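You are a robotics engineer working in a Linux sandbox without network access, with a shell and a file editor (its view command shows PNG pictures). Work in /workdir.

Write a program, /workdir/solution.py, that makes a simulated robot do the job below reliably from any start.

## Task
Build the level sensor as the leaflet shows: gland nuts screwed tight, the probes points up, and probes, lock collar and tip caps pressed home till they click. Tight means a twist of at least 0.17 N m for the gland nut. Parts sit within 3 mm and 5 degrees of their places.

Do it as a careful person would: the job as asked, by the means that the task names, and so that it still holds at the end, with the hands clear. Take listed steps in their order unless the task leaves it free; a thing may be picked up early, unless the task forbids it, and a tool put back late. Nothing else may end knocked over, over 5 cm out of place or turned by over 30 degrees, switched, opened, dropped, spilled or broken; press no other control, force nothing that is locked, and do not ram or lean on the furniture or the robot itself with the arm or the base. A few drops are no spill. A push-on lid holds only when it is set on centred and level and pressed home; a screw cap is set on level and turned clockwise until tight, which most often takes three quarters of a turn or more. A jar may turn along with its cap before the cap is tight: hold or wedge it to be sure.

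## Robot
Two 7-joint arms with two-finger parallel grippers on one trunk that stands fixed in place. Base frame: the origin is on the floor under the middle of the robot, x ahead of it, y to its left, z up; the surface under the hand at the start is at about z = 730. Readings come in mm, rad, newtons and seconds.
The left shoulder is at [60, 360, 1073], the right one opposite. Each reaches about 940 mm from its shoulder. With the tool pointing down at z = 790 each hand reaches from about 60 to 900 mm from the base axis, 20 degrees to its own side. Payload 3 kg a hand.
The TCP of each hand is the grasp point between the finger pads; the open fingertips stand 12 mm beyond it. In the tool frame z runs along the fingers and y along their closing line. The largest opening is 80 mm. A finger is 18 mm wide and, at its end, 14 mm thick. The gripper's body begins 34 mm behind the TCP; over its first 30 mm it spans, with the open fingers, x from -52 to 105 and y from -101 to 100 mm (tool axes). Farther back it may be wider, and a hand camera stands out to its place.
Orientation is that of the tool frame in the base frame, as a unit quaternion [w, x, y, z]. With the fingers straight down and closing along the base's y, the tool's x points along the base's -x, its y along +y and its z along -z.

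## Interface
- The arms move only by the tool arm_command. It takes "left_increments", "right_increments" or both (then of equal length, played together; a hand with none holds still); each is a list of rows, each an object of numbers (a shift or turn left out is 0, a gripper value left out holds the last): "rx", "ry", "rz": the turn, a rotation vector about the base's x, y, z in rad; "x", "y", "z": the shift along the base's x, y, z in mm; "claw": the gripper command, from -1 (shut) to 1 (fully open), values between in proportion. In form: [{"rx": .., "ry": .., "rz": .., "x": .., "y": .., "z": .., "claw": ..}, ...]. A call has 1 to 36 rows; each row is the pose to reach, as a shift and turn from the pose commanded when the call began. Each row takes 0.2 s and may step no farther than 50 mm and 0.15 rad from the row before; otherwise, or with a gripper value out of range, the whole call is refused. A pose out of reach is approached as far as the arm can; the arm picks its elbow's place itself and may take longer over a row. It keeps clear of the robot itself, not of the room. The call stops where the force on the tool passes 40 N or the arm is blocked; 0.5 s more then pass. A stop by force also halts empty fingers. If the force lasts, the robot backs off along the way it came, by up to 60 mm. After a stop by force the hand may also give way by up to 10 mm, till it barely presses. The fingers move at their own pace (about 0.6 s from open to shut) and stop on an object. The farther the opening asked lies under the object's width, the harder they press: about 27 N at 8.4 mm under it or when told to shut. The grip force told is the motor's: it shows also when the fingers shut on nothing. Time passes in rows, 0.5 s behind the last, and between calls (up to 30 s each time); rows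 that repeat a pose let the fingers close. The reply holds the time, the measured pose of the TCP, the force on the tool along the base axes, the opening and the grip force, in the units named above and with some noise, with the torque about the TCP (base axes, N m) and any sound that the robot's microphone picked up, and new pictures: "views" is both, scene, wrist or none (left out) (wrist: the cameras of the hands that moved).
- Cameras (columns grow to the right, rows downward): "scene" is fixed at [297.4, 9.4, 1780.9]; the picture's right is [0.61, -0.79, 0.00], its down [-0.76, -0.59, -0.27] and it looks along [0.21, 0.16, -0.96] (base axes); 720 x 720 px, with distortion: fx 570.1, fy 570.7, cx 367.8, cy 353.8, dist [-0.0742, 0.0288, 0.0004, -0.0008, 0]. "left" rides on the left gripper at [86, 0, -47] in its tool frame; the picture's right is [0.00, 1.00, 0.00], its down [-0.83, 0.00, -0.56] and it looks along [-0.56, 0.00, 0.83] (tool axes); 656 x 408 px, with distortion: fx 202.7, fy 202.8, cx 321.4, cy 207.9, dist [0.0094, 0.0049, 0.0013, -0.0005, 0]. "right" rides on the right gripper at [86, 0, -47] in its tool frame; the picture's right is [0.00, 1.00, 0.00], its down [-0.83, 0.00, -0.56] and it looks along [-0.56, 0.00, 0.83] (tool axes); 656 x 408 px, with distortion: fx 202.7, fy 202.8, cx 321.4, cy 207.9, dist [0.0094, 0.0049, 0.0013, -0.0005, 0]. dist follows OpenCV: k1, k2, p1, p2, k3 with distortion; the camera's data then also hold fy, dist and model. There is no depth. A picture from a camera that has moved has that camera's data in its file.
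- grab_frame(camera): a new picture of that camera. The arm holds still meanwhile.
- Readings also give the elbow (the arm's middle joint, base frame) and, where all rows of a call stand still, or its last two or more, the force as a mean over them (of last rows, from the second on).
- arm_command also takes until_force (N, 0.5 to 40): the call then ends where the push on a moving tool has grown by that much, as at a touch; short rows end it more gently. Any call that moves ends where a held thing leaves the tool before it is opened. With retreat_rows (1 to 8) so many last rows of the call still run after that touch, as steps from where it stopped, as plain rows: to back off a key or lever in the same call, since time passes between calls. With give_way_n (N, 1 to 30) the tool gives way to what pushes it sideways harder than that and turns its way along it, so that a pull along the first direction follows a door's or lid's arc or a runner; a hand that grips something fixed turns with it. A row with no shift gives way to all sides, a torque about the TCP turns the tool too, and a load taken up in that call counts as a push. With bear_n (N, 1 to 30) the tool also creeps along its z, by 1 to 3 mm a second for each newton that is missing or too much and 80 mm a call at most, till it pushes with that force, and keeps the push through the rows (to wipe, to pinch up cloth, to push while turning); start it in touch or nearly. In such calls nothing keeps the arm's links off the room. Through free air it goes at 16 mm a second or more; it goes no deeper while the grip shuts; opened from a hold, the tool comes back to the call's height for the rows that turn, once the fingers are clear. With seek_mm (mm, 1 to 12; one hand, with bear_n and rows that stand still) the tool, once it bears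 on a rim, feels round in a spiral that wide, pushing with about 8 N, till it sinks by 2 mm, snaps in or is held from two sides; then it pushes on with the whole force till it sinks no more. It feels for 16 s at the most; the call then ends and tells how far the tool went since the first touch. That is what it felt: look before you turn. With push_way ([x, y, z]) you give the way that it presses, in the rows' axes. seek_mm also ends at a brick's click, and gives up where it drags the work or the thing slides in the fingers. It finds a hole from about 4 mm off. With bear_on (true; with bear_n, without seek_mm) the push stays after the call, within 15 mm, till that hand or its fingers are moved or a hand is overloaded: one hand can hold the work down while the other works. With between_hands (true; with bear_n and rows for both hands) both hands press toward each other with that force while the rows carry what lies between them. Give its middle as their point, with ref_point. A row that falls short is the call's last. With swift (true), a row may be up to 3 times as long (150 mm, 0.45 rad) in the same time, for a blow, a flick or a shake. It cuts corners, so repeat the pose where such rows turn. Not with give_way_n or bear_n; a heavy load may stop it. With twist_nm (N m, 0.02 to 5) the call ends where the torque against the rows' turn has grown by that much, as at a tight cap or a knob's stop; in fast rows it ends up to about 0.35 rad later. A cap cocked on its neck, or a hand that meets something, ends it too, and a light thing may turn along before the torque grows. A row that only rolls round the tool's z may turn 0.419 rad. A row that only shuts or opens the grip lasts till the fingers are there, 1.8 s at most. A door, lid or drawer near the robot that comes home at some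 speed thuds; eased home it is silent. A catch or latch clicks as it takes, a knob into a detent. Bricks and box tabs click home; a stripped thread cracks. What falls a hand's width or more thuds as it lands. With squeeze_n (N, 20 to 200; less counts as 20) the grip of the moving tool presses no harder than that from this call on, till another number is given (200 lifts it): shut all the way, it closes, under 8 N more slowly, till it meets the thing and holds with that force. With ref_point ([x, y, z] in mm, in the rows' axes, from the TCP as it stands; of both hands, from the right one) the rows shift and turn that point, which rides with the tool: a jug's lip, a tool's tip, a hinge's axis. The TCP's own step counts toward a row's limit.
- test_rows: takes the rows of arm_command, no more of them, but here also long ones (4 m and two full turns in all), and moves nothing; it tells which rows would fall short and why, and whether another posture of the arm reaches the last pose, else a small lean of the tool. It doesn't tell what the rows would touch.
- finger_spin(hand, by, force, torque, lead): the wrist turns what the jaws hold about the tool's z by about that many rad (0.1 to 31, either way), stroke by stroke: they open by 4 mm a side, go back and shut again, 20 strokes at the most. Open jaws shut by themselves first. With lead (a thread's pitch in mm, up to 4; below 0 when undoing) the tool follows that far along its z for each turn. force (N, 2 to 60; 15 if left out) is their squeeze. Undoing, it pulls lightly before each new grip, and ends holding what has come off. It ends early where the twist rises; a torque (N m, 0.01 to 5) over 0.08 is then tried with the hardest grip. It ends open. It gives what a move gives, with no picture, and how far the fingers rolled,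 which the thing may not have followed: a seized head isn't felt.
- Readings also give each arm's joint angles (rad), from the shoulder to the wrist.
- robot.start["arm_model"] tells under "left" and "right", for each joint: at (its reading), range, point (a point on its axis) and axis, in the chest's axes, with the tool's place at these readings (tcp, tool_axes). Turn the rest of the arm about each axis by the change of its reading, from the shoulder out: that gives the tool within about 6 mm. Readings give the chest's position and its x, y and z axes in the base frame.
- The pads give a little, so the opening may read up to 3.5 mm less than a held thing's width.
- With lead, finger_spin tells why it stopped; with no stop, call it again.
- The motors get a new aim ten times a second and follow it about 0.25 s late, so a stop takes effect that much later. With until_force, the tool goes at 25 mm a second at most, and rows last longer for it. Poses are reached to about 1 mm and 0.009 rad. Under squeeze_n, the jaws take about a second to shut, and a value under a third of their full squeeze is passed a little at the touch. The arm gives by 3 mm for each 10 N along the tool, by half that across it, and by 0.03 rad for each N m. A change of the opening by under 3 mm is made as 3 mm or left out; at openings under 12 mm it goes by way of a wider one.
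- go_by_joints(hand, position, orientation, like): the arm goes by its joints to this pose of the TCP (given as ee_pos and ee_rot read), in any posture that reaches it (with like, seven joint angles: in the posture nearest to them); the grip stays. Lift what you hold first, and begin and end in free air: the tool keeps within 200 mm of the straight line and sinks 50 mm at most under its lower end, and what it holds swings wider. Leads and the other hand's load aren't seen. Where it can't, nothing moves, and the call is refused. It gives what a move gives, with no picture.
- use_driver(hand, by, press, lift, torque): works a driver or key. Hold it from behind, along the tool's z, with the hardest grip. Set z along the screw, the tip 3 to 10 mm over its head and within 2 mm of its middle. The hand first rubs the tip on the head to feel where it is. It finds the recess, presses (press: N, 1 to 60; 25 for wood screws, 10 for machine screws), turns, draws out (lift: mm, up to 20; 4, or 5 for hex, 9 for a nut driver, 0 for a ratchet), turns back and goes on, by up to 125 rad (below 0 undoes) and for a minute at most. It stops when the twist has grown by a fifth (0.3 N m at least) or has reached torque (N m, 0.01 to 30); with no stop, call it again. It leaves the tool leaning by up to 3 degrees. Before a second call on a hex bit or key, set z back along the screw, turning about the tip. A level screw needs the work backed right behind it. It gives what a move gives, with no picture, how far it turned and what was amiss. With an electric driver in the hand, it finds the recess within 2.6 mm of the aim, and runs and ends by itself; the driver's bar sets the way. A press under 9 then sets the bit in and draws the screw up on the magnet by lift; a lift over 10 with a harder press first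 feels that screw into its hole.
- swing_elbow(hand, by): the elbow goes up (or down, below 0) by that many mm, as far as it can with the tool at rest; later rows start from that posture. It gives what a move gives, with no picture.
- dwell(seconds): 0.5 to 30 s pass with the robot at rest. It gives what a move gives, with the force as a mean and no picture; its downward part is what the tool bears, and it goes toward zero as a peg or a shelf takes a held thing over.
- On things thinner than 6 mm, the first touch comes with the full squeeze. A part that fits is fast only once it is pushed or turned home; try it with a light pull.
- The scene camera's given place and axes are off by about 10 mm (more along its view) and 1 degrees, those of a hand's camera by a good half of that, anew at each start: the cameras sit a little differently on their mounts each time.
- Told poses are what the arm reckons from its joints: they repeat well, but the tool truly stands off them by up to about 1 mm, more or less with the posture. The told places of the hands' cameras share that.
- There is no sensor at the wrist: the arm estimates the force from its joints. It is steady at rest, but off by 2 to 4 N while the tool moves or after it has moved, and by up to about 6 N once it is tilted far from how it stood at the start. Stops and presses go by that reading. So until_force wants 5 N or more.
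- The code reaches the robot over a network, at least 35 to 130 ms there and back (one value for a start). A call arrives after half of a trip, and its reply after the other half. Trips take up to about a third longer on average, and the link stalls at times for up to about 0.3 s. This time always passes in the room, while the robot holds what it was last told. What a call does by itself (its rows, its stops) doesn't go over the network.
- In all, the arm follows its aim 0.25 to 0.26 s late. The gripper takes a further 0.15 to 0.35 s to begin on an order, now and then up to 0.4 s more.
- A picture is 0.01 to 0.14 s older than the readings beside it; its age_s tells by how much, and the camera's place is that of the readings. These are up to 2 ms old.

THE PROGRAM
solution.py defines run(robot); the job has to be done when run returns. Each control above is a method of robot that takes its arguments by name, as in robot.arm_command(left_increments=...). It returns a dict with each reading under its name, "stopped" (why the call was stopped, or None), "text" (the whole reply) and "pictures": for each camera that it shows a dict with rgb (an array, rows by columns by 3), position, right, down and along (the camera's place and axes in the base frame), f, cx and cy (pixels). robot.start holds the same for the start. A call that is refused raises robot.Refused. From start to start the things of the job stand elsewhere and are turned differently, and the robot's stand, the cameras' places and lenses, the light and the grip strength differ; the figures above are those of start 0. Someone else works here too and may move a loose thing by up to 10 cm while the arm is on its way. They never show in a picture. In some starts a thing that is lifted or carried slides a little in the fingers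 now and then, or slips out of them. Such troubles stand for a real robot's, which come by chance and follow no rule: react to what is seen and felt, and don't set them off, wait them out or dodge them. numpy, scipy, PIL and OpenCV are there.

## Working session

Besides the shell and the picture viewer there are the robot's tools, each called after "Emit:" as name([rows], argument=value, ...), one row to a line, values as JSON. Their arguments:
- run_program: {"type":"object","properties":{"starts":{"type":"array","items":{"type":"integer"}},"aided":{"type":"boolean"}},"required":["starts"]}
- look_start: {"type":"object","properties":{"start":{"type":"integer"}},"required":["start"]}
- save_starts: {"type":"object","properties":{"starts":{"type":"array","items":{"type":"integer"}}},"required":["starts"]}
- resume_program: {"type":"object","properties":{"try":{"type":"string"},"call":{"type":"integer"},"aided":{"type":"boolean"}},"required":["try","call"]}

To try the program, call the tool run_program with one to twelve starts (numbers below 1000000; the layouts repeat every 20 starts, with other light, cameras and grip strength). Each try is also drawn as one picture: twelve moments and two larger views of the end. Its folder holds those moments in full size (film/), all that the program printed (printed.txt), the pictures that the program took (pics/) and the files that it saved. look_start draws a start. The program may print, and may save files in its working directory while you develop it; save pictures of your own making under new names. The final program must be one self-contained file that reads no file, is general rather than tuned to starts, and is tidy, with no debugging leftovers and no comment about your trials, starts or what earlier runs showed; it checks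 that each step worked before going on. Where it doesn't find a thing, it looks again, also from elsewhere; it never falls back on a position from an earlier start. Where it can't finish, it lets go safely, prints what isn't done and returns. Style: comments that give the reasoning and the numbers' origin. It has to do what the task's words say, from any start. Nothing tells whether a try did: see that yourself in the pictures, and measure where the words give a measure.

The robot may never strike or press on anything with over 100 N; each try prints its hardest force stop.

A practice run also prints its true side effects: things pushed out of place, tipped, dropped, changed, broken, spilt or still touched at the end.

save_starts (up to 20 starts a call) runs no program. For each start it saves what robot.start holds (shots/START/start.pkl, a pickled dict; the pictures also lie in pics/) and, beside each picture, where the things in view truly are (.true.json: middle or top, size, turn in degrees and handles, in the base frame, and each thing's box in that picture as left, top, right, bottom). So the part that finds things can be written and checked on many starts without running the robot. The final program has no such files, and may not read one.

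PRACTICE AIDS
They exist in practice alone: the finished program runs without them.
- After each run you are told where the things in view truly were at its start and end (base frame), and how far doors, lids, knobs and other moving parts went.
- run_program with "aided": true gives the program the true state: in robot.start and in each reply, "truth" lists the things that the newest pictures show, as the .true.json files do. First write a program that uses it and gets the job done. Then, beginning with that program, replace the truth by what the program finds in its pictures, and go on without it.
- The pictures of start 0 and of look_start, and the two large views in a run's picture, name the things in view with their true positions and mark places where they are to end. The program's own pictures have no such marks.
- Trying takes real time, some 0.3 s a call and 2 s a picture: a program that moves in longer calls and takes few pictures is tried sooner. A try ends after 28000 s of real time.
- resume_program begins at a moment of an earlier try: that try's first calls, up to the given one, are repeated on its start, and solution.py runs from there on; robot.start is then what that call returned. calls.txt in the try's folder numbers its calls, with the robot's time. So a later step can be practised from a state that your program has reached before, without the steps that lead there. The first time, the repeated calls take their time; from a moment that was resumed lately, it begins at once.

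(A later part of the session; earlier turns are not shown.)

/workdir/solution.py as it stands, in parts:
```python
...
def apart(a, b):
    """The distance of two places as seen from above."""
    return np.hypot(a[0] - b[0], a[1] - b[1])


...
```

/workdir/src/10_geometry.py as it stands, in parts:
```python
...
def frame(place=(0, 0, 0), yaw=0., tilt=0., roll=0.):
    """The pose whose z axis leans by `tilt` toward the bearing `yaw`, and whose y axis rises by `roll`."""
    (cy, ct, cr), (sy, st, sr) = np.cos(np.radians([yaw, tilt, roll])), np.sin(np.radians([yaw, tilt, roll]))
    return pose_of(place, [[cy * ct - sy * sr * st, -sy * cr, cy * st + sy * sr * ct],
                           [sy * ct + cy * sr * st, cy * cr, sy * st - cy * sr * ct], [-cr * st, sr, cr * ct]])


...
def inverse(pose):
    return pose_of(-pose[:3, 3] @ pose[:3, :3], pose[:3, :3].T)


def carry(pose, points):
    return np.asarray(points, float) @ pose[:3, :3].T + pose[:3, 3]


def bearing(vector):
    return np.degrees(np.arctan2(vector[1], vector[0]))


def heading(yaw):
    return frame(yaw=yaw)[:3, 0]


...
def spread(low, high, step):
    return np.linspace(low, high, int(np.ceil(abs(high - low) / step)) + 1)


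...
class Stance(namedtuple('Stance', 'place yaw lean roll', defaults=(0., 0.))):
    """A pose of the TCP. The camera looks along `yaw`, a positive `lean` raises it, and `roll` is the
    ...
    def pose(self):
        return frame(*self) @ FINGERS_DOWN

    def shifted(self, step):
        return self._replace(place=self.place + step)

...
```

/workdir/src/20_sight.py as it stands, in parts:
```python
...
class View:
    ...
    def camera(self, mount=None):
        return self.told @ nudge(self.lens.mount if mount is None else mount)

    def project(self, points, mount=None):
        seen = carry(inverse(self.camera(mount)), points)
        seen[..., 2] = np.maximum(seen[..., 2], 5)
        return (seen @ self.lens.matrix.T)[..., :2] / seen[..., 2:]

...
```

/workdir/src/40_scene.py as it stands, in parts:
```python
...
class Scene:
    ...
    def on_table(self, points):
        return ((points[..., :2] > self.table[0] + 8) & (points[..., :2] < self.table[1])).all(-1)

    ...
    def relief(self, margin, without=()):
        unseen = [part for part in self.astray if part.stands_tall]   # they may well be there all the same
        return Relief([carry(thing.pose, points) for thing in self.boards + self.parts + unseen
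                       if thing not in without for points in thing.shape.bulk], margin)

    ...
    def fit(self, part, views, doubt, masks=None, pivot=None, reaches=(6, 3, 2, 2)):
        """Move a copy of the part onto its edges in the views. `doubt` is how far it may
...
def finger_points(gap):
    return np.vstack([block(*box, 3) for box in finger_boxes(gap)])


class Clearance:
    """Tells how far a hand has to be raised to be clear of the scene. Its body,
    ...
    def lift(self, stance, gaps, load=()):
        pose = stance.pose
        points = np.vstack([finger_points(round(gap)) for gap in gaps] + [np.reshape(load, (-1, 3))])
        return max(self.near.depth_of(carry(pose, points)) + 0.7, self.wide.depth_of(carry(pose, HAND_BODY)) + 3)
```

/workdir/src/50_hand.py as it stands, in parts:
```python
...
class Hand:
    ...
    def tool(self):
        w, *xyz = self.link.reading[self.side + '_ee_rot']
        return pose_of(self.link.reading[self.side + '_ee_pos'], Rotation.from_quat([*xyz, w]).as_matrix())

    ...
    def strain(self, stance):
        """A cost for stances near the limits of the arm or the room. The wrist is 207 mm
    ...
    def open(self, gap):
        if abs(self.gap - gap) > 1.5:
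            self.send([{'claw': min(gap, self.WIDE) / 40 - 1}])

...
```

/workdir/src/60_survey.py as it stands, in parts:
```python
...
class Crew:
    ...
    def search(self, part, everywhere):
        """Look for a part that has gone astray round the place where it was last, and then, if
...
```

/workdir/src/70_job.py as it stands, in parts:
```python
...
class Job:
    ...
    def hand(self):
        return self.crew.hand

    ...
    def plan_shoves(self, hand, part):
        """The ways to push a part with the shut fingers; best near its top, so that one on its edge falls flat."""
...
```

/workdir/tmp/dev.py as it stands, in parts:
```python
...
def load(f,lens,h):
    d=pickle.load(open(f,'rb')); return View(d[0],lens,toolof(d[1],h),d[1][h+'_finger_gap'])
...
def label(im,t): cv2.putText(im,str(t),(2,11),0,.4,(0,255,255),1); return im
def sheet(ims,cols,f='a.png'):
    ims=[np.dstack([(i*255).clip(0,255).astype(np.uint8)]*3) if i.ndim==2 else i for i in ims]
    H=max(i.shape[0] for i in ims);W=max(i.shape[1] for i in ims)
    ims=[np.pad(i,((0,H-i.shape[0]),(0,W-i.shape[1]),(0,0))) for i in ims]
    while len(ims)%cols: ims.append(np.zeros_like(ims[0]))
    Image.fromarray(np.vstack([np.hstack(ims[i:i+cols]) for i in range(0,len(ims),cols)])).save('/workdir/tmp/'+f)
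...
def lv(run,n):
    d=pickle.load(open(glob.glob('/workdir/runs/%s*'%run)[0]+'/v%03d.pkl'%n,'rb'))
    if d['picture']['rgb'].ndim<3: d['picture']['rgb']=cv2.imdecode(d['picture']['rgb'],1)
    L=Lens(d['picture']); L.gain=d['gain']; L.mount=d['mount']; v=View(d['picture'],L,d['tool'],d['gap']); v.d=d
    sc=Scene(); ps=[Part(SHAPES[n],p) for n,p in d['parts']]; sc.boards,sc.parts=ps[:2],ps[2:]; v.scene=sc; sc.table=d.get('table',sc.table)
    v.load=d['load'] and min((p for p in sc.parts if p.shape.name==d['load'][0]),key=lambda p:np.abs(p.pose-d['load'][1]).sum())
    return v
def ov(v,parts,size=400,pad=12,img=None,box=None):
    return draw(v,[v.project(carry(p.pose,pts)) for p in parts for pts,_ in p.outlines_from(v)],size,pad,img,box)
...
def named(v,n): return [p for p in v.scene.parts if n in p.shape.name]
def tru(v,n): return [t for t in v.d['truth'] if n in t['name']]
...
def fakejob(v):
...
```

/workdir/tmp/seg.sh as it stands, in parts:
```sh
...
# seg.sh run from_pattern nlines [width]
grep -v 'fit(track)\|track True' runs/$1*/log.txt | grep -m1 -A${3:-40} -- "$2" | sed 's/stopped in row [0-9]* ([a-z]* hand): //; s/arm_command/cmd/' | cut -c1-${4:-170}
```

```bash
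cd /workdir; sed -n '40,62p;222,262p' runs/018_start32/log.txt | grep -v 'fit(track)\|track True' | sed 's/stopped in row/row/' | cut -c1-150; sed -n '612,634p' runs/018_start24/log.txt | grep -v 'fit(track)\|track True' | cut -c1-150; ls runs/018_start32 | grep -v pkl
```

```text
     tip cap [495.7 -47.2 744.8] t90 
     tip cap [387.7 -57.6 744.8] t90 
     tip cap [644.9 -75.1 735.8] t90 
     sensor head [566.6 380.1 751.5] t0 astray 0
  52.2 #38 == site 0
  59.2 #42   look v011 left [545.2 368.3 833.5] -150 -0 q [ 0.1  0.3 -0.1  2.4  0.1  0.4 -2.7]
  62.5 #45   look v012 left [573.1 355.3 833.7] -75 0 q [ 0.3  0.3 -0.3  2.3  0.2  0.5 -1.5]
  62.5 #45   best 0.82 sensor head [565.8 380.1 751.5] t0 err [ -5.2   8.1 -10.5] truetilt 0
  62.5 #45   plan left sensor head 9 1
  62.5 #45   pick sensor head [565.8 380.1 751.5] t0 
  65.3 #49   look v013 left [566.2 380.2 790.4] -57 0 q [ 0.3  0.5 -0.3  2.3  0.4  0.4 -1.3]
  65.3 #49     fit(pick) 0.67 sensor head d [0.1 0.1 0. ] 
  72.9 #54   take sensor head [565.9 380.2 751.5] t0 left gap 76.2 stance [565.5 380.2 768.7] -57 -0 0 grip [-0.2  0.  38.7] up -0
  79.6 #59     arm_command 7 [420.3, 244.4, 768.8] [1.4, 0.6, -10.3] 76.0 row 6 (left hand): TOUCH  
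  81.4 #60     arm_command 0 [420.8, 244.0, 769.0] [0.3, 1.4, 0.2] 80.0 row 1 (left hand): the force on the tool passed its limit at 40 N (the reading
  82.2 #60 MISHAP in release the left arm was stopped: row 1 (left hand): the force on the tool passed its limit at 40 N (the readings are from after 
  82.2 #60 == site 1
  86.3 #65   look v014 left [445.1 245.3 828.2] -0 0 q [ 1.   0.2 -0.7  2.7  0.3  0.3  0. ]
  89.6 #68   look v015 left [427.2 219.9 828.9] -75 -0 q [ 0.9  0.1 -0.4  2.7  0.2  0.3 -1.1]
  89.6 #68   best 0.80 sensor head [420.2 244.3 751.5] t0 err [ -9.8   0.3 -10.5] truetilt 0
  91.0 #71   look v016 left [426.9 219.9 848.6] -75 0 q [ 0.9  0.  -0.5  2.7  0.   0.4 -1. ]
  94.3 #74   look v017 left [445.2 244.8 848.5] -0 0 q [ 0.9  0.1 -0.5  2.7  0.1  0.4  0.2]
 646.2 #336   look v062 right [704.8 -89.2 778.2] 30 -0 q [-0.2  1.   0.7  1.5 -0.8  0.9  0.3]
 651.1 #340   look v063 right [ 662.3 -141.6  839. ] -45 -0 q [-0.2  0.7  0.6  1.8 -0.5  0.8  1.5]
 659.8 #345     swing_elbow 0 [631.9, -102.8, 839.1] [-1.2, 0.4, 0.1] 80.0 None  
 661.5 #346   look v064 right [ 631.9 -102.8  839.1] 120 -0 q [ 0.2  0.6  0.3  1.9 -0.2  0.7 -1.5]
 661.5 #346   best 0.64 gland nut [ 644.  -125.9  743. ] t30 err [ 0.  -0.9 -1. ] truetilt 32
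 661.5 #346   plan right gland nut 101 19
 661.5 #346   pick gland nut [ 644.  -125.9  743. ] t30 
 670.1 #352   look v065 right [ 647.7 -125.8  773.4] 176 -20 q [ 0.   0.9  0.4  1.5 -0.2  1.1 -2.6]
 670.1 #352     fit(pick) 0.63 gland nut d [-1.6  0.6  0. ] 
 676.3 #357   take gland nut [ 642.4 -125.2  743. ] t30 right gap 22.4 stance [ 646.3 -125.5  751.5] 176 -20 0 grip [-2.3  0.  18.2] up 10
 676.3 #357   offer 
 676.3 #359     arm_command 0 [646.8, -125.8, 866.7] [-0.6, -0.6, -0.2] 0.0 row 9 (right hand): the held thing left the tool; the commanded pose is no
 680.7 #360 MISHAP in offer the gland nut slipped out of the fingers
 680.7 #360 == gland nut on the outer stud go 1 
 680.7 #360   search gland nut [ 642.9 -125.5  858.2] t30 {'everywhere': False}
 689.3 #365   look v066 right [ 425.7 -172.5 1110. ] 0 -0 q [-0.2 -0.5  0.6  2.4  0.3  1.2  0.2]
 691.5 #368   look v067 left [ 424.8  376.4 1110.2] -0 0 q [-0.7 -0.7  0.6  2.5  0.4  1.3 -0.4]
 696.7 #373   look v068 right [ 667.1 -126.2  891. ] -0 0 q [-0.1  0.6  0.6  1.8 -0.4  0.9  0.6]
 700.0 #376   look v069 right [ 649.7 -101.1  892.8] 75 -0 q [-0.3  0.7  0.8  1.8 -0.6  0.9 -0.5]
 703.2 #379   look v070 right [ 622.2 -112.9  891.7] 150 0 q [-0.5  0.8  1.   1.9 -0.8  0.9 -1.7]
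 710.9 #382   look v071 right [ 648.9 -149.7  891.9] -75 -0 q [-0.   0.5  0.4  1.9 -0.2  0.8  1.8]
 710.9 #382   best 0.28 gland nut [591.8 -31.3 743.1] t26 err [ 128.8 -275.3  -48.9] truetilt 0
 710.9 #382   best 0.00 gland nut [540.2  27.9 750.8] t90 err [  77.2 -216.1  -41.2] truetilt 0
 710.9 #382   best 0.00 gland nut [601.9  38.3 748. ] t0 err [ 138.9 -205.7  -44. ] truetilt 0
 710.9 #382   best 0.00 gland nut [578.7  31.4 750.8] t90 err [ 115.7 -212.6  -41.2] truetilt 0
 710.9 #382   best 0.00 gland nut [524.   47.5 769. ] t0 err [  61.  -196.5  -23. ] truetilt 0
 717.1 #386   look v072 right [442.1 238.2 856.4] -15 0 q [ 0.6  0.8  0.6  1.5 -0.5  0.9  1.5]
 720.4 #389   look v073 right [430.  267.  856.1] 60 -0 q [ 0.5  1.   0.8  1.4 -0.7  1.1  0.3]
 720.4 #389   found_in None clicks 0 0
 720.4 #389   search gland nut [ 642.9 -125.5  858.2] t30 {'everywhere': True}
 723.9 #392   look v074 right [ 437.9  -98.7 1109.9] -0 -0 q [-0.3 -0.4  0.8  2.3  0.3  1.2  0.3]
 726.5 #395   look v075 left [ 437.4  452.6 1110.1] 0 -0 q [-0.8 -0.6  0.5  2.5  0.3  1.2 -0.5]
 732.0 #400   look v076 right [706.8 -93.5 891.4] 0 0 q [-0.1  0.8  0.7  1.6 -0.5  1.   0.7]
 735.3 #403   look v077 right [687.8 -69.3 891.8] 75 0 q [-0.2  0.9  0.9  1.6 -0.8  1.1 -0.5]
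 738.5 #406     swing_elbow 0 [660.2, -80.6, 892.7] [0.2, 0.3, 0.4] 79.6 None  
 740.3 #407   look v078 right [660.2 -80.6 892.7] 150 -0 q [ 0.1  0.6  0.3  1.8 -0.2  0.8 -2. ]
 748.0 #410   look v079 right [ 687.  -117.6  891.3] -74 0 q [ 0.7  0.6 -0.4  1.7  0.3  0.9  1.5]
 748.0 #410   best 0.28 gland nut [538.5  42.6 756.6] t43 err [  75.5 -201.4  -35.4] truetilt 0
 748.0 #410   best 0.22 gland nut [589.5 -35.2 750.8] t90 err [ 126.5 -279.2  -41.2] truetilt 0
1668.8 #1004 DONE lock collar in the middle
1668.8 #1004 STATE 13
1668.8 #1004 == tip cap at the cable gland go 0 
1675.7 #1008   look v182 right [ 447.3 -233.   778. ] 45 0 q [ 0.7  0.3 -0.3  2.6  0.5  0.2 -0.8]
1678.9 #1011   look v183 right [ 416.  -228.1  777.7] 120 0 q [ 0.4  0.3 -0.   2.8  0.1  0.1 -1.8]
1682.1 #1014   look v184 right [ 405.3 -256.   778.2] 195 -0 q [ 0.   0.2  0.2  2.8 -0.4  0.1 -2.8]
1682.1 #1014   best 0.63 tip cap [ 430.  -251.1  744.8] t90 err [ 0.  -0.1 -0.2] truetilt 88
1682.1 #1014   plan right tip cap 1045 42
1682.1 #1014   plan left tip cap 1076 27
1682.1 #1014   pick tip cap [ 430.  -251.1  744.8] t90 
1687.8 #1018   look v185 right [ 429.9 -251.2  773.7] 207 -0 q [ 0.   0.3  0.2  2.7 -0.4  0.1 -3. ]
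1687.8 #1018     fit(pick) 0.64 tip cap d [-0.4 -0.3  0. ] 
1690.7 #1021     arm_command 0 [429.2, -251.7, 751.2] [-0.6, 0.2, 0.3] 20.4 stopped in row 1 (right hand): the force on the tool passed its limit at 4
1691.6 #1021 MISHAP in take the right arm was stopped: stopped in row 1 (right hand): the force on the tool passed its limit at 40 N (the readings are
1691.6 #1021 == tip cap at the cable gland go 1 
1691.6 #1021   found_in None clicks 4 0
1696.0 #1026   look v186 right [ 486.  -259.2  777.6] 180 -0 q [ 0.   0.4  0.2  2.6 -0.2  0.2 -2.7]
1699.2 #1029   look v187 right [ 505.7 -235.9  777.7] 105 0 q [ 0.4  0.4 -0.1  2.5  0.1  0.3 -1.6]
1702.3 #1032   look v188 right [ 533.5 -246.7  777.5] 30 0 q [ 0.6  0.5 -0.3  2.4  0.4  0.3 -0.6]
calls.txt
film
film.png
log.txt
pics
printed.txt
solution.py
```

```bash
cd /workdir; for s in 24 32 36 26 30; do grep -n -i "hardest\|N " runs/018_start$s/printed.txt | tail -2 | cut -c1-200; done; sed -n '1018,1023p' runs/018_start24/calls.txt | cut -c1-300; sed -n '57,62p' runs/018_start32/calls.txt | cut -c1-300; cat > tmp/t53.py <<'E'
exec(open('/workdir/tmp/dev.py').read())
ims=[]
for r,n in (('018_start24',185),('018_start24',184),('018_start32',13),('018_start28',161),('018_start28',158),('018_start28',169)):
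    v=lv(r,n); ims.append(label(np.ascontiguousarray(v.rgb.clip(0,255).astype(np.uint8)[::-1,::-1]),n))
sheet(ims,2)
E
python tmp/t53.py
```

```text
4:Trying again: the probe on the outer stud did not click.
7:Trying again: the right arm was stopped: stopped in row 1 (right hand): the force on the tool passed its limit at 40 N (the readings are from after the stop); the commanded pose is now the measured 
1:Trying again: the left arm was stopped: stopped in row 1 (left hand): the force on the tool passed its limit at 40 N (the readings are from after the stop); the commanded pose is now the measured on
8:Not done: gland nut on the outer stud; probe at the cable gland; probe in the middle; probe on the outer stud; yellow sleeve on the outer stud; red sleeve in the middle; green sleeve at the cable gl
9:Trying again: the tip cap in the middle did not click.
10:Not done: tip cap in the middle; tip cap on the outer stud.
18:Trying again: the probe on the outer stud did not go in.
19:Not done: probe on the outer stud; yellow sleeve on the outer stud; red sleeve in the middle; green sleeve at the cable gland; spacer bar; lock collar in the middle; tip cap at the cable gland; tip
18:Trying again: the left arm was stopped: stopped in row 14 (left hand): the arm was blocked (forearm on something outside); the commanded pose is now the measured one.
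20:Not done: probe on the outer stud; yellow sleeve on the outer stud; red sleeve in the middle; green sleeve at the cable gland; spacer bar; lock collar in the middle; tip cap at the cable gland; tip
1018 1687.9 s grab_frame
1019 1688.9 s arm_command
1020 1690.7 s arm_command
1021 1691.6 s arm_command
1022 1691.8 s test_rows
1023 1692.8 s arm_command
57 78.3 s arm_command
58 79.6 s arm_command
59 81.4 s arm_command
60 82.2 s arm_command
61 82.3 s test_rows
62 84.1 s arm_command
```

View /workdir/tmp/a.png

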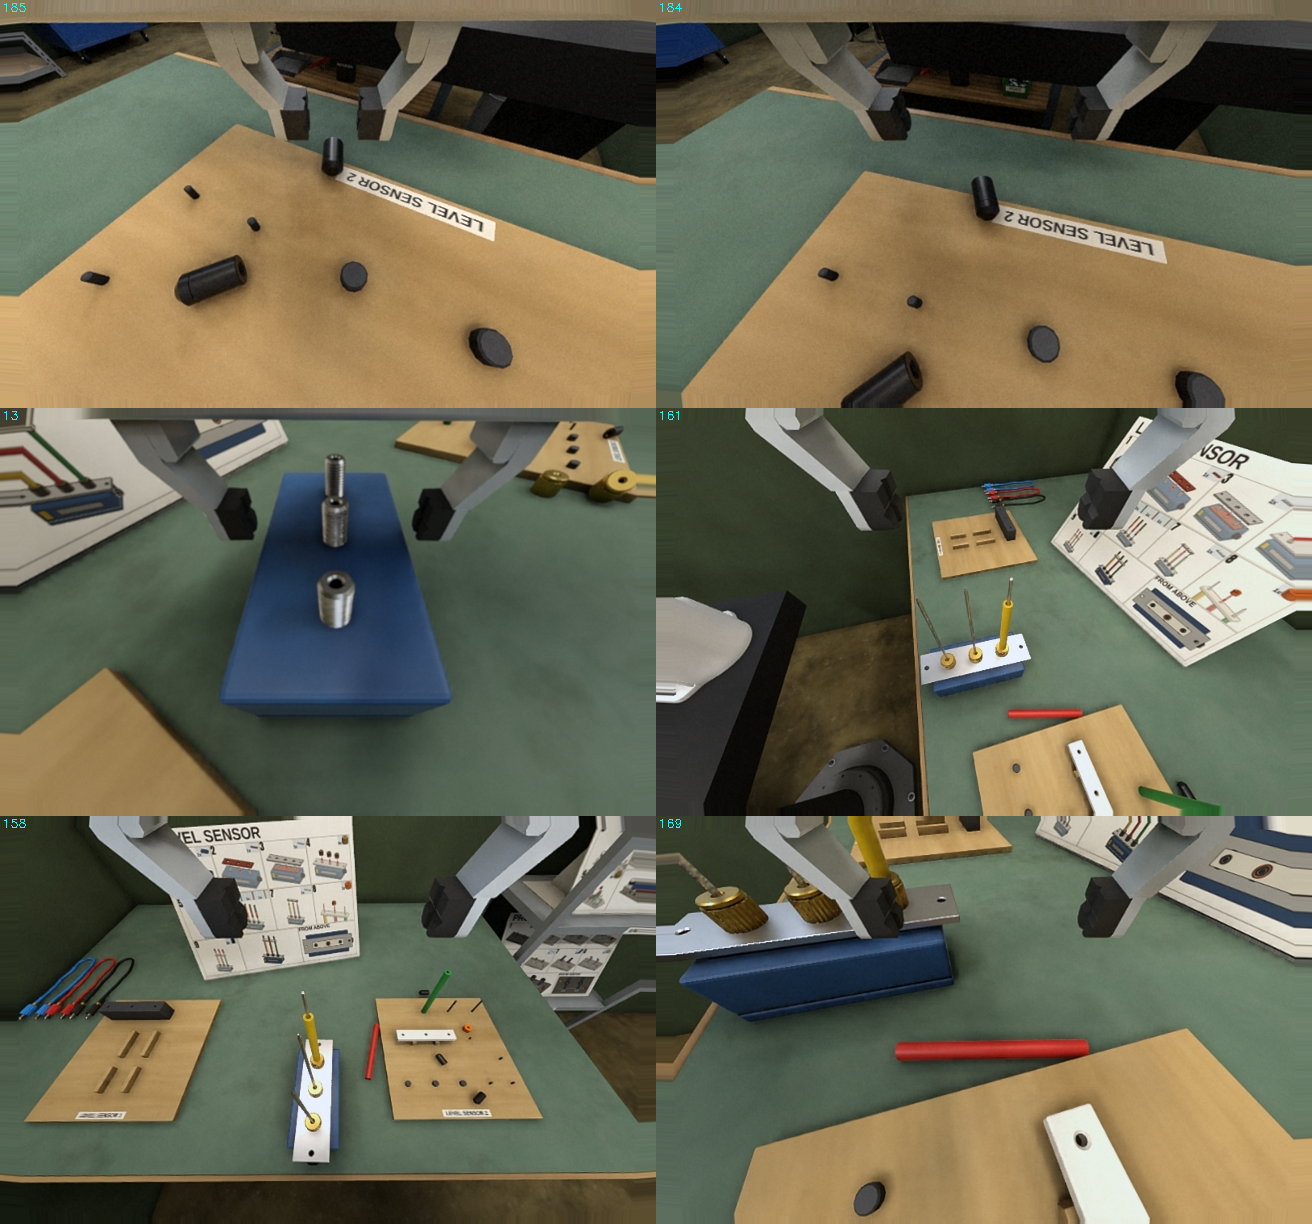

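```bash
cd /workdir; cat > tmp/t54.py <<'E'
exec(open('/workdir/tmp/dev.py').read())
v=lv('018_start28',169); j=fakejob(v); p=named(v,'red')[0]
print(j.scene.table, [ (q.shape.name,q.middle) for q in j.scene.parts if apart(q.middle,p.middle)<200])
for h in j.crew.hands:
    t=time.time(); c=j.plan_shoves(h,p); print(h.side,len(c),time.time()-t)
    for x in c[:5]: print(x.cost,x.stance,x.then.place)
E
python tmp/t54.py; diff <(sed -n '/def plan_shoves/,/def shove/p' runs/018_start28/solution.py) <(sed -n '/def plan_shoves/,/def shove/p' src/70_job.py) | head
```

```text
[[ 455. -340.]
 [1240.  890.]] [('spacer bar', array([673.68, -14.04, 755.5 ])), ('green sleeve', array([743.78, -33.7 , 800.  ])), ('tip cap', array([627.35, -36.62, 744.47])), ('tip cap', array([555.98, -81.63, 744.8 ])), ('probe', array([607.89, 199.36, 865.87])), ('probe', array([515.12, 200.18, 865.4 ])), ('probe', array([561.43, 199.63, 865.33])), ('sensor head', array([561.04, 199.4 , 751.5 ])), ('gasket', array([561.04, 199.4 , 776.  ])), ('mounting plate', array([561.04, 199.4 , 780.5 ])), ('gland nut', array([515.05, 200.34, 792.  ])), ('gland nut', array([561.04, 199.4 , 792.  ])), ('gland nut', array([607.04, 198.46, 792.  ])), ('yellow sleeve', array([610.03, 201.36, 862.  ])), ('red sleeve', array([652.61,  91.35, 735.8 ]))]
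left 0 0.9078242778778076
right 0 0.583446741104126
```

```bash
cd /workdir; cat > tmp/t55.py <<'E'
exec(open('/workdir/tmp/dev.py').read())
v=lv('018_start28',169); j=fakejob(v); part=named(v,'red')[0]; self=j; hand=j.crew.left
points, things = carry(part.pose, part.shape.skin), self.scene.relief(0.5, [part])
lengthwise = bearing(part.axis); print(lengthwise)
room=Clearance(self.scene, 2, [part])
for way, aside, depth in itertools.product(lengthwise + np.arange(0, 360, 90), (0,), (6,14)):
    along, across, height = carry(inverse(frame(part.middle, way)), points).T
    met = (abs(across - aside) < 7) & (height > height.max() - depth + 2)
    steps = np.outer(spread(0, min(45 + np.ptp(along), 170), 8), heading(way))
    ok=self.scene.on_table(part.middle + steps[-1] + 40 * heading(way))
    tips = carry(frame(part.middle, way), (along[met].min() - 22, aside, height.max() - depth))
    print(round(way),depth,met.any(),ok,tips)
    for turn, lean in itertools.product(range(0, 360, 90), (0, -20)):
        stance = Stance(tips - 12 * Stance(tips, way + turn, lean).pose[:3, 2], way + turn, lean)
        spare = points[:, 2].max() - 2.5 - carry(stance.pose, finger_points(0))[:, 2].min()
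        print('  ',turn,lean,'%.0f %.0f'%(hand.strain(stance),spare),np.round([room.lift(stance.shifted(s),[0]) for s in steps[::3]]))
E
python tmp/t55.py
```

```text
-14.161671938184197
-14 6 True True [572.13 111.65 735.6 ]
   0 0 1 4 [187. 187. 187.   4.   4.   4.   4.  82.]
   0 -20 26 7 [196. 191. 198. 184. 122.   7.   7.   7.]
   90 0 8 4 [-5. -5. -5. -5. -5.  4.  4. 82.]
   90 -20 8 7 [ -1.   6.   6.  11.  20.  20.  20. 115.]
   180 0 3 4 [187. 187. 187.   4.   4.   4.   4.  82.]
   180 -20 3 7 [191. 183.   8.  -1.   7.  23.  90.  96.]
   270 0 1 4 [187. 187. 144.   4.  -5.   4.   4.   4.]
   270 -20 1 7 [220. 220. 177. 115.  88.  88.   4.   6.]
-14 14 True True [572.13 111.65 727.6 ]
   0 0 1 12 [195. 195. 195.  12.  12.  12.  12.  90.]
   0 -20 27 15 [204. 199. 206. 192. 130.  15.  15.  15.]
   90 0 8 12 [ 3.  3.  3.  3.  3. 12. 12. 90.]
   90 -20 8 15 [  7.  14.  14.  19.  28.  28.  28. 123.]
   180 0 3 12 [195. 195. 195.  12.  12.  12.  12.  90.]
   180 -20 3 15 [199. 191.  16.   7.  15.  31.  98. 104.]
   270 0 1 12 [195. 195. 152.  12.   3.  12.  12.  12.]
   270 -20 1 15 [228. 228. 185. 123.  96.  96.  12.  14.]
76 6 True True [645.81  64.39 735.6 ]
   0 0 8 4 [ 4.  4. -5.]
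   0 -20 9 7 [11. 11. 11.]
   90 0 3 4 [4. 4. 4.]
   90 -20 3 7 [ 7.  7. -1.]
   180 0 1 4 [4. 4. 4.]
   180 -20 1 7 [ 44.  47. 127.]
   270 0 1 4 [4. 4. 4.]
   270 -20 7 7 [ 18. 155. 155.]
76 14 True True [645.81  64.39 727.6 ]
   0 0 8 12 [12. 12.  3.]
   0 -20 9 15 [19. 19. 19.]
   90 0 3 12 [12. 12. 12.]
   90 -20 3 15 [15. 15.  7.]
   180 0 1 12 [12. 12. 12.]
   180 -20 1 15 [ 52.  55. 135.]
   270 0 1 12 [12. 12. 12.]
   270 -20 8 15 [ 26. 163. 163.]
166 6 True False [733.09  71.04 735.6 ]
   0 0 4 4 [ 82.   4.   4.   4.   4. 187. 187. 187.]
   0 -20 inf 7 [ 96.  85.  17.   7.   0.   8. 183. 191.]
   90 0 1 4 [  4.   4.   4.  -5.   4. 144. 187. 187.]
   90 -20 1 7 [  5.   4.  88.  88. 115. 177. 220. 220.]
   180 0 1 4 [ 82.   4.   4.   4.   4. 187. 187. 187.]
   180 -20 1 7 [  7.   7.   7. 122. 189. 198. 194. 196.]
   270 0 8 4 [ 4.  4.  4. -5. -5. -5. -5. -5.]
   270 -20 8 7 [20. 20. 20. 20. 11.  6.  6. -1.]
166 14 True False [733.09  71.04 727.6 ]
   0 0 4 12 [ 90.  12.  12.  12.  12. 195. 195. 195.]
   0 -20 inf 15 [104.  93.  25.  15.   8.  16. 191. 199.]
   90 0 1 12 [ 12.  12.  12.   3.  12. 152. 195. 195.]
   90 -20 1 15 [ 13.  12.  96.  96. 123. 185. 228. 228.]
   180 0 1 12 [ 90.  12.  12.  12.  12. 195. 195. 195.]
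   180 -20 1 15 [ 15.  15.  15. 130. 197. 206. 202. 204.]
   270 0 8 12 [12. 12. 12.  3.  3.  3.  3.  3.]
   270 -20 8 15 [28. 28. 28. 28. 19. 14. 14.  7.]
256 6 True True [659.41 118.3  735.6 ]
   0 0 1 4 [4. 4. 4.]
   0 -20 1 7 [167. 105.  49.]
   90 0 1 4 [4. 4. 4.]
   90 -20 10 7 [155. 155. 150.]
   180 0 7 4 [ 4. -5.  4.]
   180 -20 7 7 [14.  7. 11.]
   270 0 4 4 [4. 4. 4.]
   270 -20 4 7 [-1. -1.  7.]
256 14 True True [659.41 118.3  727.6 ]
   0 0 1 12 [12. 12. 12.]
   0 -20 1 15 [175. 113.  57.]
   90 0 1 12 [12. 12. 12.]
   90 -20 11 15 [163. 163. 158.]
   180 0 7 12 [12.  3. 12.]
   180 -20 7 15 [22. 15. 19.]
   270 0 4 12 [12. 12. 12.]
   270 -20 4 15 [ 7.  7. 15.]
```

```bash
cd /workdir; sed -n '215,234p;251,257p;299,345p' runs/018_start28/log.txt | grep -v 'fit(track)\|track True' | sed 's/stopped in row/row/' | cut -c1-150 | grep -v "arm_command 6.*TOUCH" ; grep -h "regard" runs/018*/log.txt | awk '{print $5}' >/dev/null; for f in runs/018*/log.txt; do awk '/== probe/{p=1} /== yellow/{p=0} p&&/regard/{printf "%s ",$5}' $f; echo; done
```

```text
 787.9 #342 == probe at the cable gland go 0 
 797.1 #347   look v056 left [584.1 199.1 856.4] 0 -0 q [-0.4  0.5  0.7  2.2 -0.5  0.6  0.7]
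 800.4 #350   look v057 left [567.6 174.9 856. ] -75 0 q [-0.6  0.6  0.9  2.2 -0.7  0.7 -0.5]
 805.3 #354   look v058 left [745.8 527.1 958.2] -75 -0 q [-0.9  0.8  0.9  1.5 -0.6  1.2 -1.2]
 808.6 #357   look v059 left [764.8 551.6 958.8] -0 -0 q [-0.7  0.8  0.6  1.3 -0.5  1.2 -0. ]
 813.7 #362   look v060 left [745.7 574.6 958.1] 75 -0 q [-0.6  0.7  0.4  1.4 -0.3  1.1  1.2]
 813.7 #362   best 0.62 probe [739.6 550.2 842.5] t0 err [-0.4  0.2  0.5] truetilt 0
 813.7 #362   plan left probe 209 2
 813.7 #362   pick probe [739.6 550.2 842.5] t0 
 820.9 #368   look v061 left [738.8 549.6 944.9] 0 0 q [-0.8  0.7  0.6  1.5 -0.4  1.1 -0. ]
 820.9 #368     fit(pick) 0.63 probe d [-0.4  0.2  0. ] 
 827.1 #373   take probe [739.2 550.  842.5] t1 left gap 3.3 stance [738.  550.3 922.6] 0 0 -0 grip [ -2.    0.  179.6] up 0
 827.1 #373   offer 
 834.3 #378   look v062 left [515.3 200.1 992.4] -91 1 q [-1.5  0.3  1.9  2.4 -0.4  0.9 -1. ]
 834.3 #378   regard steady 0.18 z 0.00 free 0.00 dfoot [-0.1  0.5 -0. ] dlean 0.0 err [-6.3  2.8 23.3] truetilt 4
 918.2 #458 MISHAP in offer the probe at the cable gland did not go in
 918.2 #458 == probe at the cable gland go 1 
 918.2 #458   offer 
 921.2 #463   look v063 left [513.8 201.9 998. ] -91 1 q [-1.5  0.4  1.9  2.4 -0.4  0.9 -0.9]
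 921.2 #463   regard steady 0.21 z 0.00 free 0.00 dfoot [ 0.   0.7 -0. ] dlean -0.0 err [-6.   4.5 18.5] truetilt 5
1099.5 #636 MISHAP in offer the probe at the cable gland did not go in
1099.5 #636 == probe at the cable gland go 3 
1099.5 #636   set_down 
1109.5 #642   release [727.8 261.8 796. ] -120 70
1109.5 #642 == probe at the cable gland go 4 
1115.1 #647     swing_elbow 0 [547.6, 177.9, 855.5] [0.7, 0.3, 0.4] 79.9 None  
1116.7 #648   look v065 left [547.6 177.9 855.5] -120 -0 q [-0.3  0.4  0.6  2.3 -0.4  0.6 -1.5]
1120.0 #651   look v066 left [578.1 182.5 856.3] -45 0 q [-0.   0.4  0.4  2.2 -0.2  0.6 -0.3]
1120.0 #651   found_in None clicks 0 0
1125.2 #655   look v067 left [756.4 583.8 957.8] -45 -0 q [-0.4  0.7  0.2  1.4 -0.1  1.1 -1. ]
1128.4 #658   look v068 left [726.7 579.3 959.3] -120 -0 q [-0.6  0.6  0.4  1.5 -0.2  1.  -2.3]
1134.7 #662   look v069 left [761.2 614.2 963.7] 30 -0 q [-0.3  0.7 -0.1  1.3  0.1  1.2  0.2]
1134.7 #662   best 0.63 probe [739.1 600.9 842.5] t0 err [-0.9  0.9  0.5] truetilt 0
1134.7 #662   plan left probe 208 1
1134.7 #662   pick probe [739.1 600.9 842.5] t0 
1141.3 #667   look v070 left [738.4 600.4 945. ] -30 -0 q [-0.4  0.7  0.1  1.4 -0.1  1.1 -0.8]
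1141.3 #667     fit(pick) 0.65 probe d [ 0.5 -0.4  0. ] 
1145.5 #670   take probe [739.4 600.2 842.5] t0 left gap 3.3 stance [739.7 600.4 922.4] -30 -0 -0 grip [ -0.2   0.  179.4] up 0
1145.5 #670   offer 
1153.1 #675   look v071 left [515.5 199.2 992.3] -92 0 q [-0.2 -0.1  0.5  2.4  0.1  0.8 -1.3]
1153.1 #675   regard steady 0.81 z 0.00 free 0.00 dfoot [ 0.1 -0.8 -0. ] dlean -0.0 err [-0.  -0.1  0.4] truetilt 0
1160.2 #680   click 
1161.6 #682     arm_command 20.0 [516.5, 200.2, 945.2] [0.6, 1.3, 2.1] 3.3 row 11 (left hand): TOUCH snap 
1165.4 #683   release [515.4 200.4 945.1] -91 0
1165.4 #683 == probe at the cable gland go 5 
1169.8 #688   look v072 left [ 561.   175.3 1019.4] -90 0 q [-0.1  0.   0.5  2.2 -0.   0.9 -1.2]
1173.1 #691   look v073 left [ 585.6  193.2 1019.3] -15 0 q [-0.1  0.1  0.4  2.1 -0.   1.   0.1]
1173.1 #691 DONE probe at the cable gland
1173.1 #691 STATE 6
1173.1 #691 == probe in the middle go 0 
1178.1 #695   look v074 left [763.5 644.3 958.5] -15 -0 q [-0.5  0.8  0.2  1.2 -0.1  1.2 -0.6]
1181.3 #698   look v075 left [739.4 626.  958.3] -90 0 q [-0.6  0.7  0.4  1.4 -0.3  1.1 -1.8]
1184.6 #701   look v076 left [714.4 645.2 958.2] -165 -0 q [-0.9  0.7  0.6  1.4 -0.4  1.1 -3.1]
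1184.6 #701   best 0.62 probe [738.  650.8 842.5] t1 err [-2.   0.8  0.5] truetilt 0
1184.6 #701   plan left probe 196 1
1184.6 #701   pick probe [738.  650.8 842.5] t1 
1193.7 #707   look v077 left [739.2 652.1 944.2] -20 0 q [-0.5  0.7  0.2  1.3 -0.1  1.1 -0.7]
1193.7 #707     fit(pick) 0.65 probe d [ 0.2 -0.4  0. ] 
1199.7 #712   take probe [738.5 651.1 842.5] t0 left gap 3.3 stance [738.4 651.4 922.9] -20 -0 -0 grip [  1.    0.  179.9] up -1
1199.7 #712   offer 
0.83 0.76 0.82 
0.84 0.89 0.87 
0.81 0.83 0.79 
0.90 0.87 0.75 0.74 0.65 0.68 
0.82 0.78 0.84 0.87 0.86 0.74 0.72 0.68 0.29 0.34 
0.72 0.92 0.87 
0.18 0.21 0.17 0.81 0.88 0.61 0.64 0.66 0.84 
0.84 0.89 0.89 0.85 0.88 
0.90 0.84 0.87 

0.85 0.82 0.78 0.76 
0.91 0.86 0.87 0.90 
```

```bash
cd /workdir; cat > tmp/t56.py <<'E'
exec(open('/workdir/tmp/dev.py').read())
ims=[]
for r,n in (('018_start28',62),('018_start28',63),('018_start28',71)):
    v=lv(r,n); p=v.load
    ims.append(label(ov(v,[p],600,30),n)); print(tru(v,'probe'), v.tool[:3,3])
sheet(ims,3)
E
python tmp/t56.py
```

```text
[{'name': 'ground probe', 'centre': [740.0, 650.0, 842.0], 'size': [4.0, 4.0, 199.0], 'yaw': -90.0, 'tilt': 0, 'foot_top_z': [743.0, 942.0]}, {'name': 'ground probe', 'centre': [740.0, 600.0, 842.0], 'size': [4.0, 4.0, 199.0], 'yaw': -90.0, 'tilt': 0, 'foot_top_z': [743.0, 942.0]}, {'name': 'ground probe', 'centre': [522.0, 197.0, 889.0], 'size': [4.0, 4.0, 199.0], 'yaw': -172.0, 'tilt': 4, 'foot_top_z': [789.0, 988.0]}] [515.3 200.1 992.4]
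[{'name': 'ground probe', 'centre': [740.0, 650.0, 842.0], 'size': [4.0, 4.0, 199.0], 'yaw': -90.0, 'tilt': 0, 'foot_top_z': [743.0, 942.0]}, {'name': 'ground probe', 'centre': [740.0, 600.0, 842.0], 'size': [4.0, 4.0, 199.0], 'yaw': -90.0, 'tilt': 0, 'foot_top_z': [743.0, 942.0]}, {'name': 'ground probe', 'centre': [521.0, 197.0, 894.0], 'size': [4.0, 4.0, 199.0], 'yaw': -170.0, 'tilt': 5, 'foot_top_z': [795.0, 993.0]}] [513.8 201.9 998. ]
[{'name': 'ground probe', 'centre': [740.0, 650.0, 842.0], 'size': [4.0, 4.0, 199.0], 'yaw': -90.0, 'tilt': 0, 'foot_top_z': [743.0, 942.0]}, {'name': 'ground probe', 'centre': [515.0, 200.0, 912.0], 'size': [4.0, 4.0, 199.0], 'yaw': -152.0, 'tilt': 0, 'foot_top_z': [813.0, 1012.0]}, {'name': 'ground probe', 'centre': [781.0, 339.0, 732.0], 'size': [4.0, 4.0, 199.0], 'yaw': 145.0, 'tilt': 90, 'foot_top_z': [729.0, 734.0]}] [515.5 199.2 992.3]
```

View /workdir/tmp/a.png

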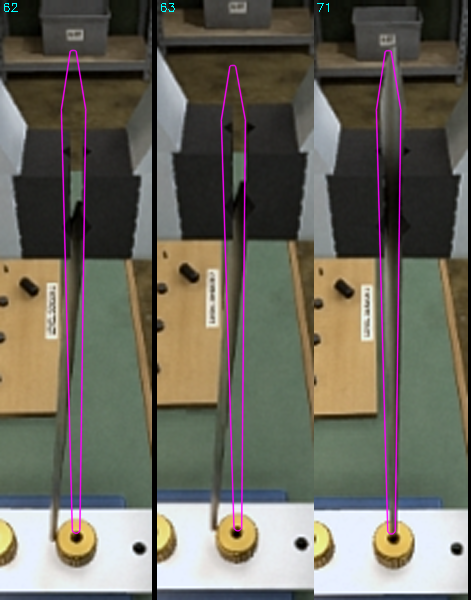

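```bash
cd /workdir; cat > tmp/t57.py <<'E'
exec(open('/workdir/tmp/dev.py').read())
import re
cases=[]
for d in sorted(glob.glob('runs/01[678]_*')):
    run=os.path.basename(d); last=[]; n=0; L=open(d+'/log.txt').read().split('\n')
    for i,l in enumerate(L):
        m=re.search(r'look v(\d+)',l)
        if m: last.append(int(m.group(1)))
        if 'fit(find_point)' in l and 'fit(find_point)' in L[i-1]:
            v=lv(run,last[-1]); ts=[t for k in last[-7:] for t in tru(lv(run,k),'ground probe') if 30<t['tilt']<150]
            if not ts: continue
            t=ts[-1]
            if cases and cases[-1][0]==run and apart(cases[-1][2]['centre'],t['centre'])<3: continue
            cases.append((run,last[-7:],t)); print(run,last[-7:],t['centre'],t['yaw'],t['tilt'],L[i-1][30:],L[i][30:])
pickle.dump(cases,open('tmp/lying.pkl','wb'))
E
python tmp/t57.py | cut -c1-220
```

```text
017_start23 [145, 146, 147, 148, 149, 150, 151] [513.0, 169.0, 770.0] -57.0 67 ) 0.63 probe d [-0.7 -1.8  0.8] axis 77 ) 0.66 probe d [-1.  -3.8  1.6] axis -103
017_start35 [101, 102, 103, 104, 105, 106, 107] [465.0, 144.0, 785.0] -169.0 90 ) 0.51 probe d [ 0.5 -0.4 -0. ] axis -79 ) 0.45 probe d [ 0.2  0.8 -0.3] axis 101
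018_start24 [68, 69, 70, 71, 72, 73, 74] [413.0, 223.0, 732.0] 104.0 90 ) 0.48 probe d [ 1.1 -0.2 -0.2] axis 14 ) 0.52 probe d [-0.3  0.  -0.1] axis -166
018_start24 [99, 100, 101, 102, 103, 104, 105] [822.0, 416.0, 732.0] 121.0 90 ) 0.52 probe d [-1.1  0.4 -0.4] axis 31 ) 0.37 probe d [-0.   1.1  0.1] axis -148
018_start24 [112, 113, 114, 115, 116, 117, 118] [646.0, 0.0, 732.0] -120.0 90 ) 0.04 probe d [-1.5  1.   0.1] axis 150 ) 0.05 probe d [-0.1  0.9 -0.1] axis -30
018_start26 [124, 125, 126, 127, 128, 129, 130] [494.0, 237.0, 732.0] -6.0 90 ) 0.53 probe d [0.3 2.5 0.2] axis -90 ) 0.54 probe d [0.3 3.4 0.3] axis 90
018_start28 [81, 82, 83, 84, 85, 86, 87] [781.0, 339.0, 732.0] 145.0 90 ) 0.33 probe d [0.6 0.9 0. ] axis -126 ) 0.22 probe d [0.5 1.1 0. ] axis 54
018_start28 [94, 95, 96, 97, 98, 99, 100] [797.0, 303.0, 732.0] 88.0 90 ) 0.54 probe d [ 0.4 -0.4  0.2] axis -2 ) 0.42 probe d [ 1.6 -0.6  0.2] axis 178
018_start30 [81, 82, 83, 84, 85, 86, 87] [620.0, 324.0, 732.0] 180.0 90 ) 0.64 probe d [-0.3  0.5  0.2] axis -90 ) 0.52 probe d [0.1 3.1 0.3] axis 90
018_start30 [103, 104, 105, 106, 107, 108, 109] [421.0, 220.0, 732.0] -136.0 90 ) 0.28 probe d [-0.2  0.5  0. ] axis 129 ) 0.23 probe d [ 0.9 -0.8 -0. ] axis -51
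018_start30 [160, 161, 162, 163, 164, 165, 166] [432.0, 230.0, 732.0] -138.0 90 t) 0.59 probe d [-0.1  0.2  0. ] axis 132 t) 0.36 probe d [ 0.4 -0.4 -0. ] axis -48
```

```bash
cd /workdir; cat > tmp/t58.py <<'E'
exec(open('/workdir/tmp/dev.py').read())
cases=pickle.load(open('tmp/lying.pkl','rb'))
ims=[]
for run,ns,t in cases[1:]:
    a=heading(t['yaw']-90); c=np.array(t['centre'])
    for n in ns[-4:]:
        v=lv(run,n); eye=v.camera()[:3,3]
        s=min((1,-1),key=lambda s:np.linalg.norm(c+s*99.5*a-v.tool[:3,3])); e=c+s*99.5*a
        u,w=np.meshgrid(np.arange(-25,12,0.125),np.arange(-8,8,0.125))
        side=np.cross(e-eye,a); side/=np.linalg.norm(side)
        px=v.project(e+u[...,None]*a*s+w[...,None]*side).astype(np.float32)
        im=cv2.remap(v.rgb,px,None,cv2.INTER_CUBIC); im=(im*min(2.5,130/max(im.mean(),1))).clip(0,255).astype(np.uint8)
        ims.append(label(np.ascontiguousarray(im),'%s %d %s %.0f'%(run[-2:],n,'POINT' if s>0 else 'foot',np.linalg.norm(e-eye))))
sheet(ims,4)
E
python tmp/t58.py
```

```text
(no output)
```

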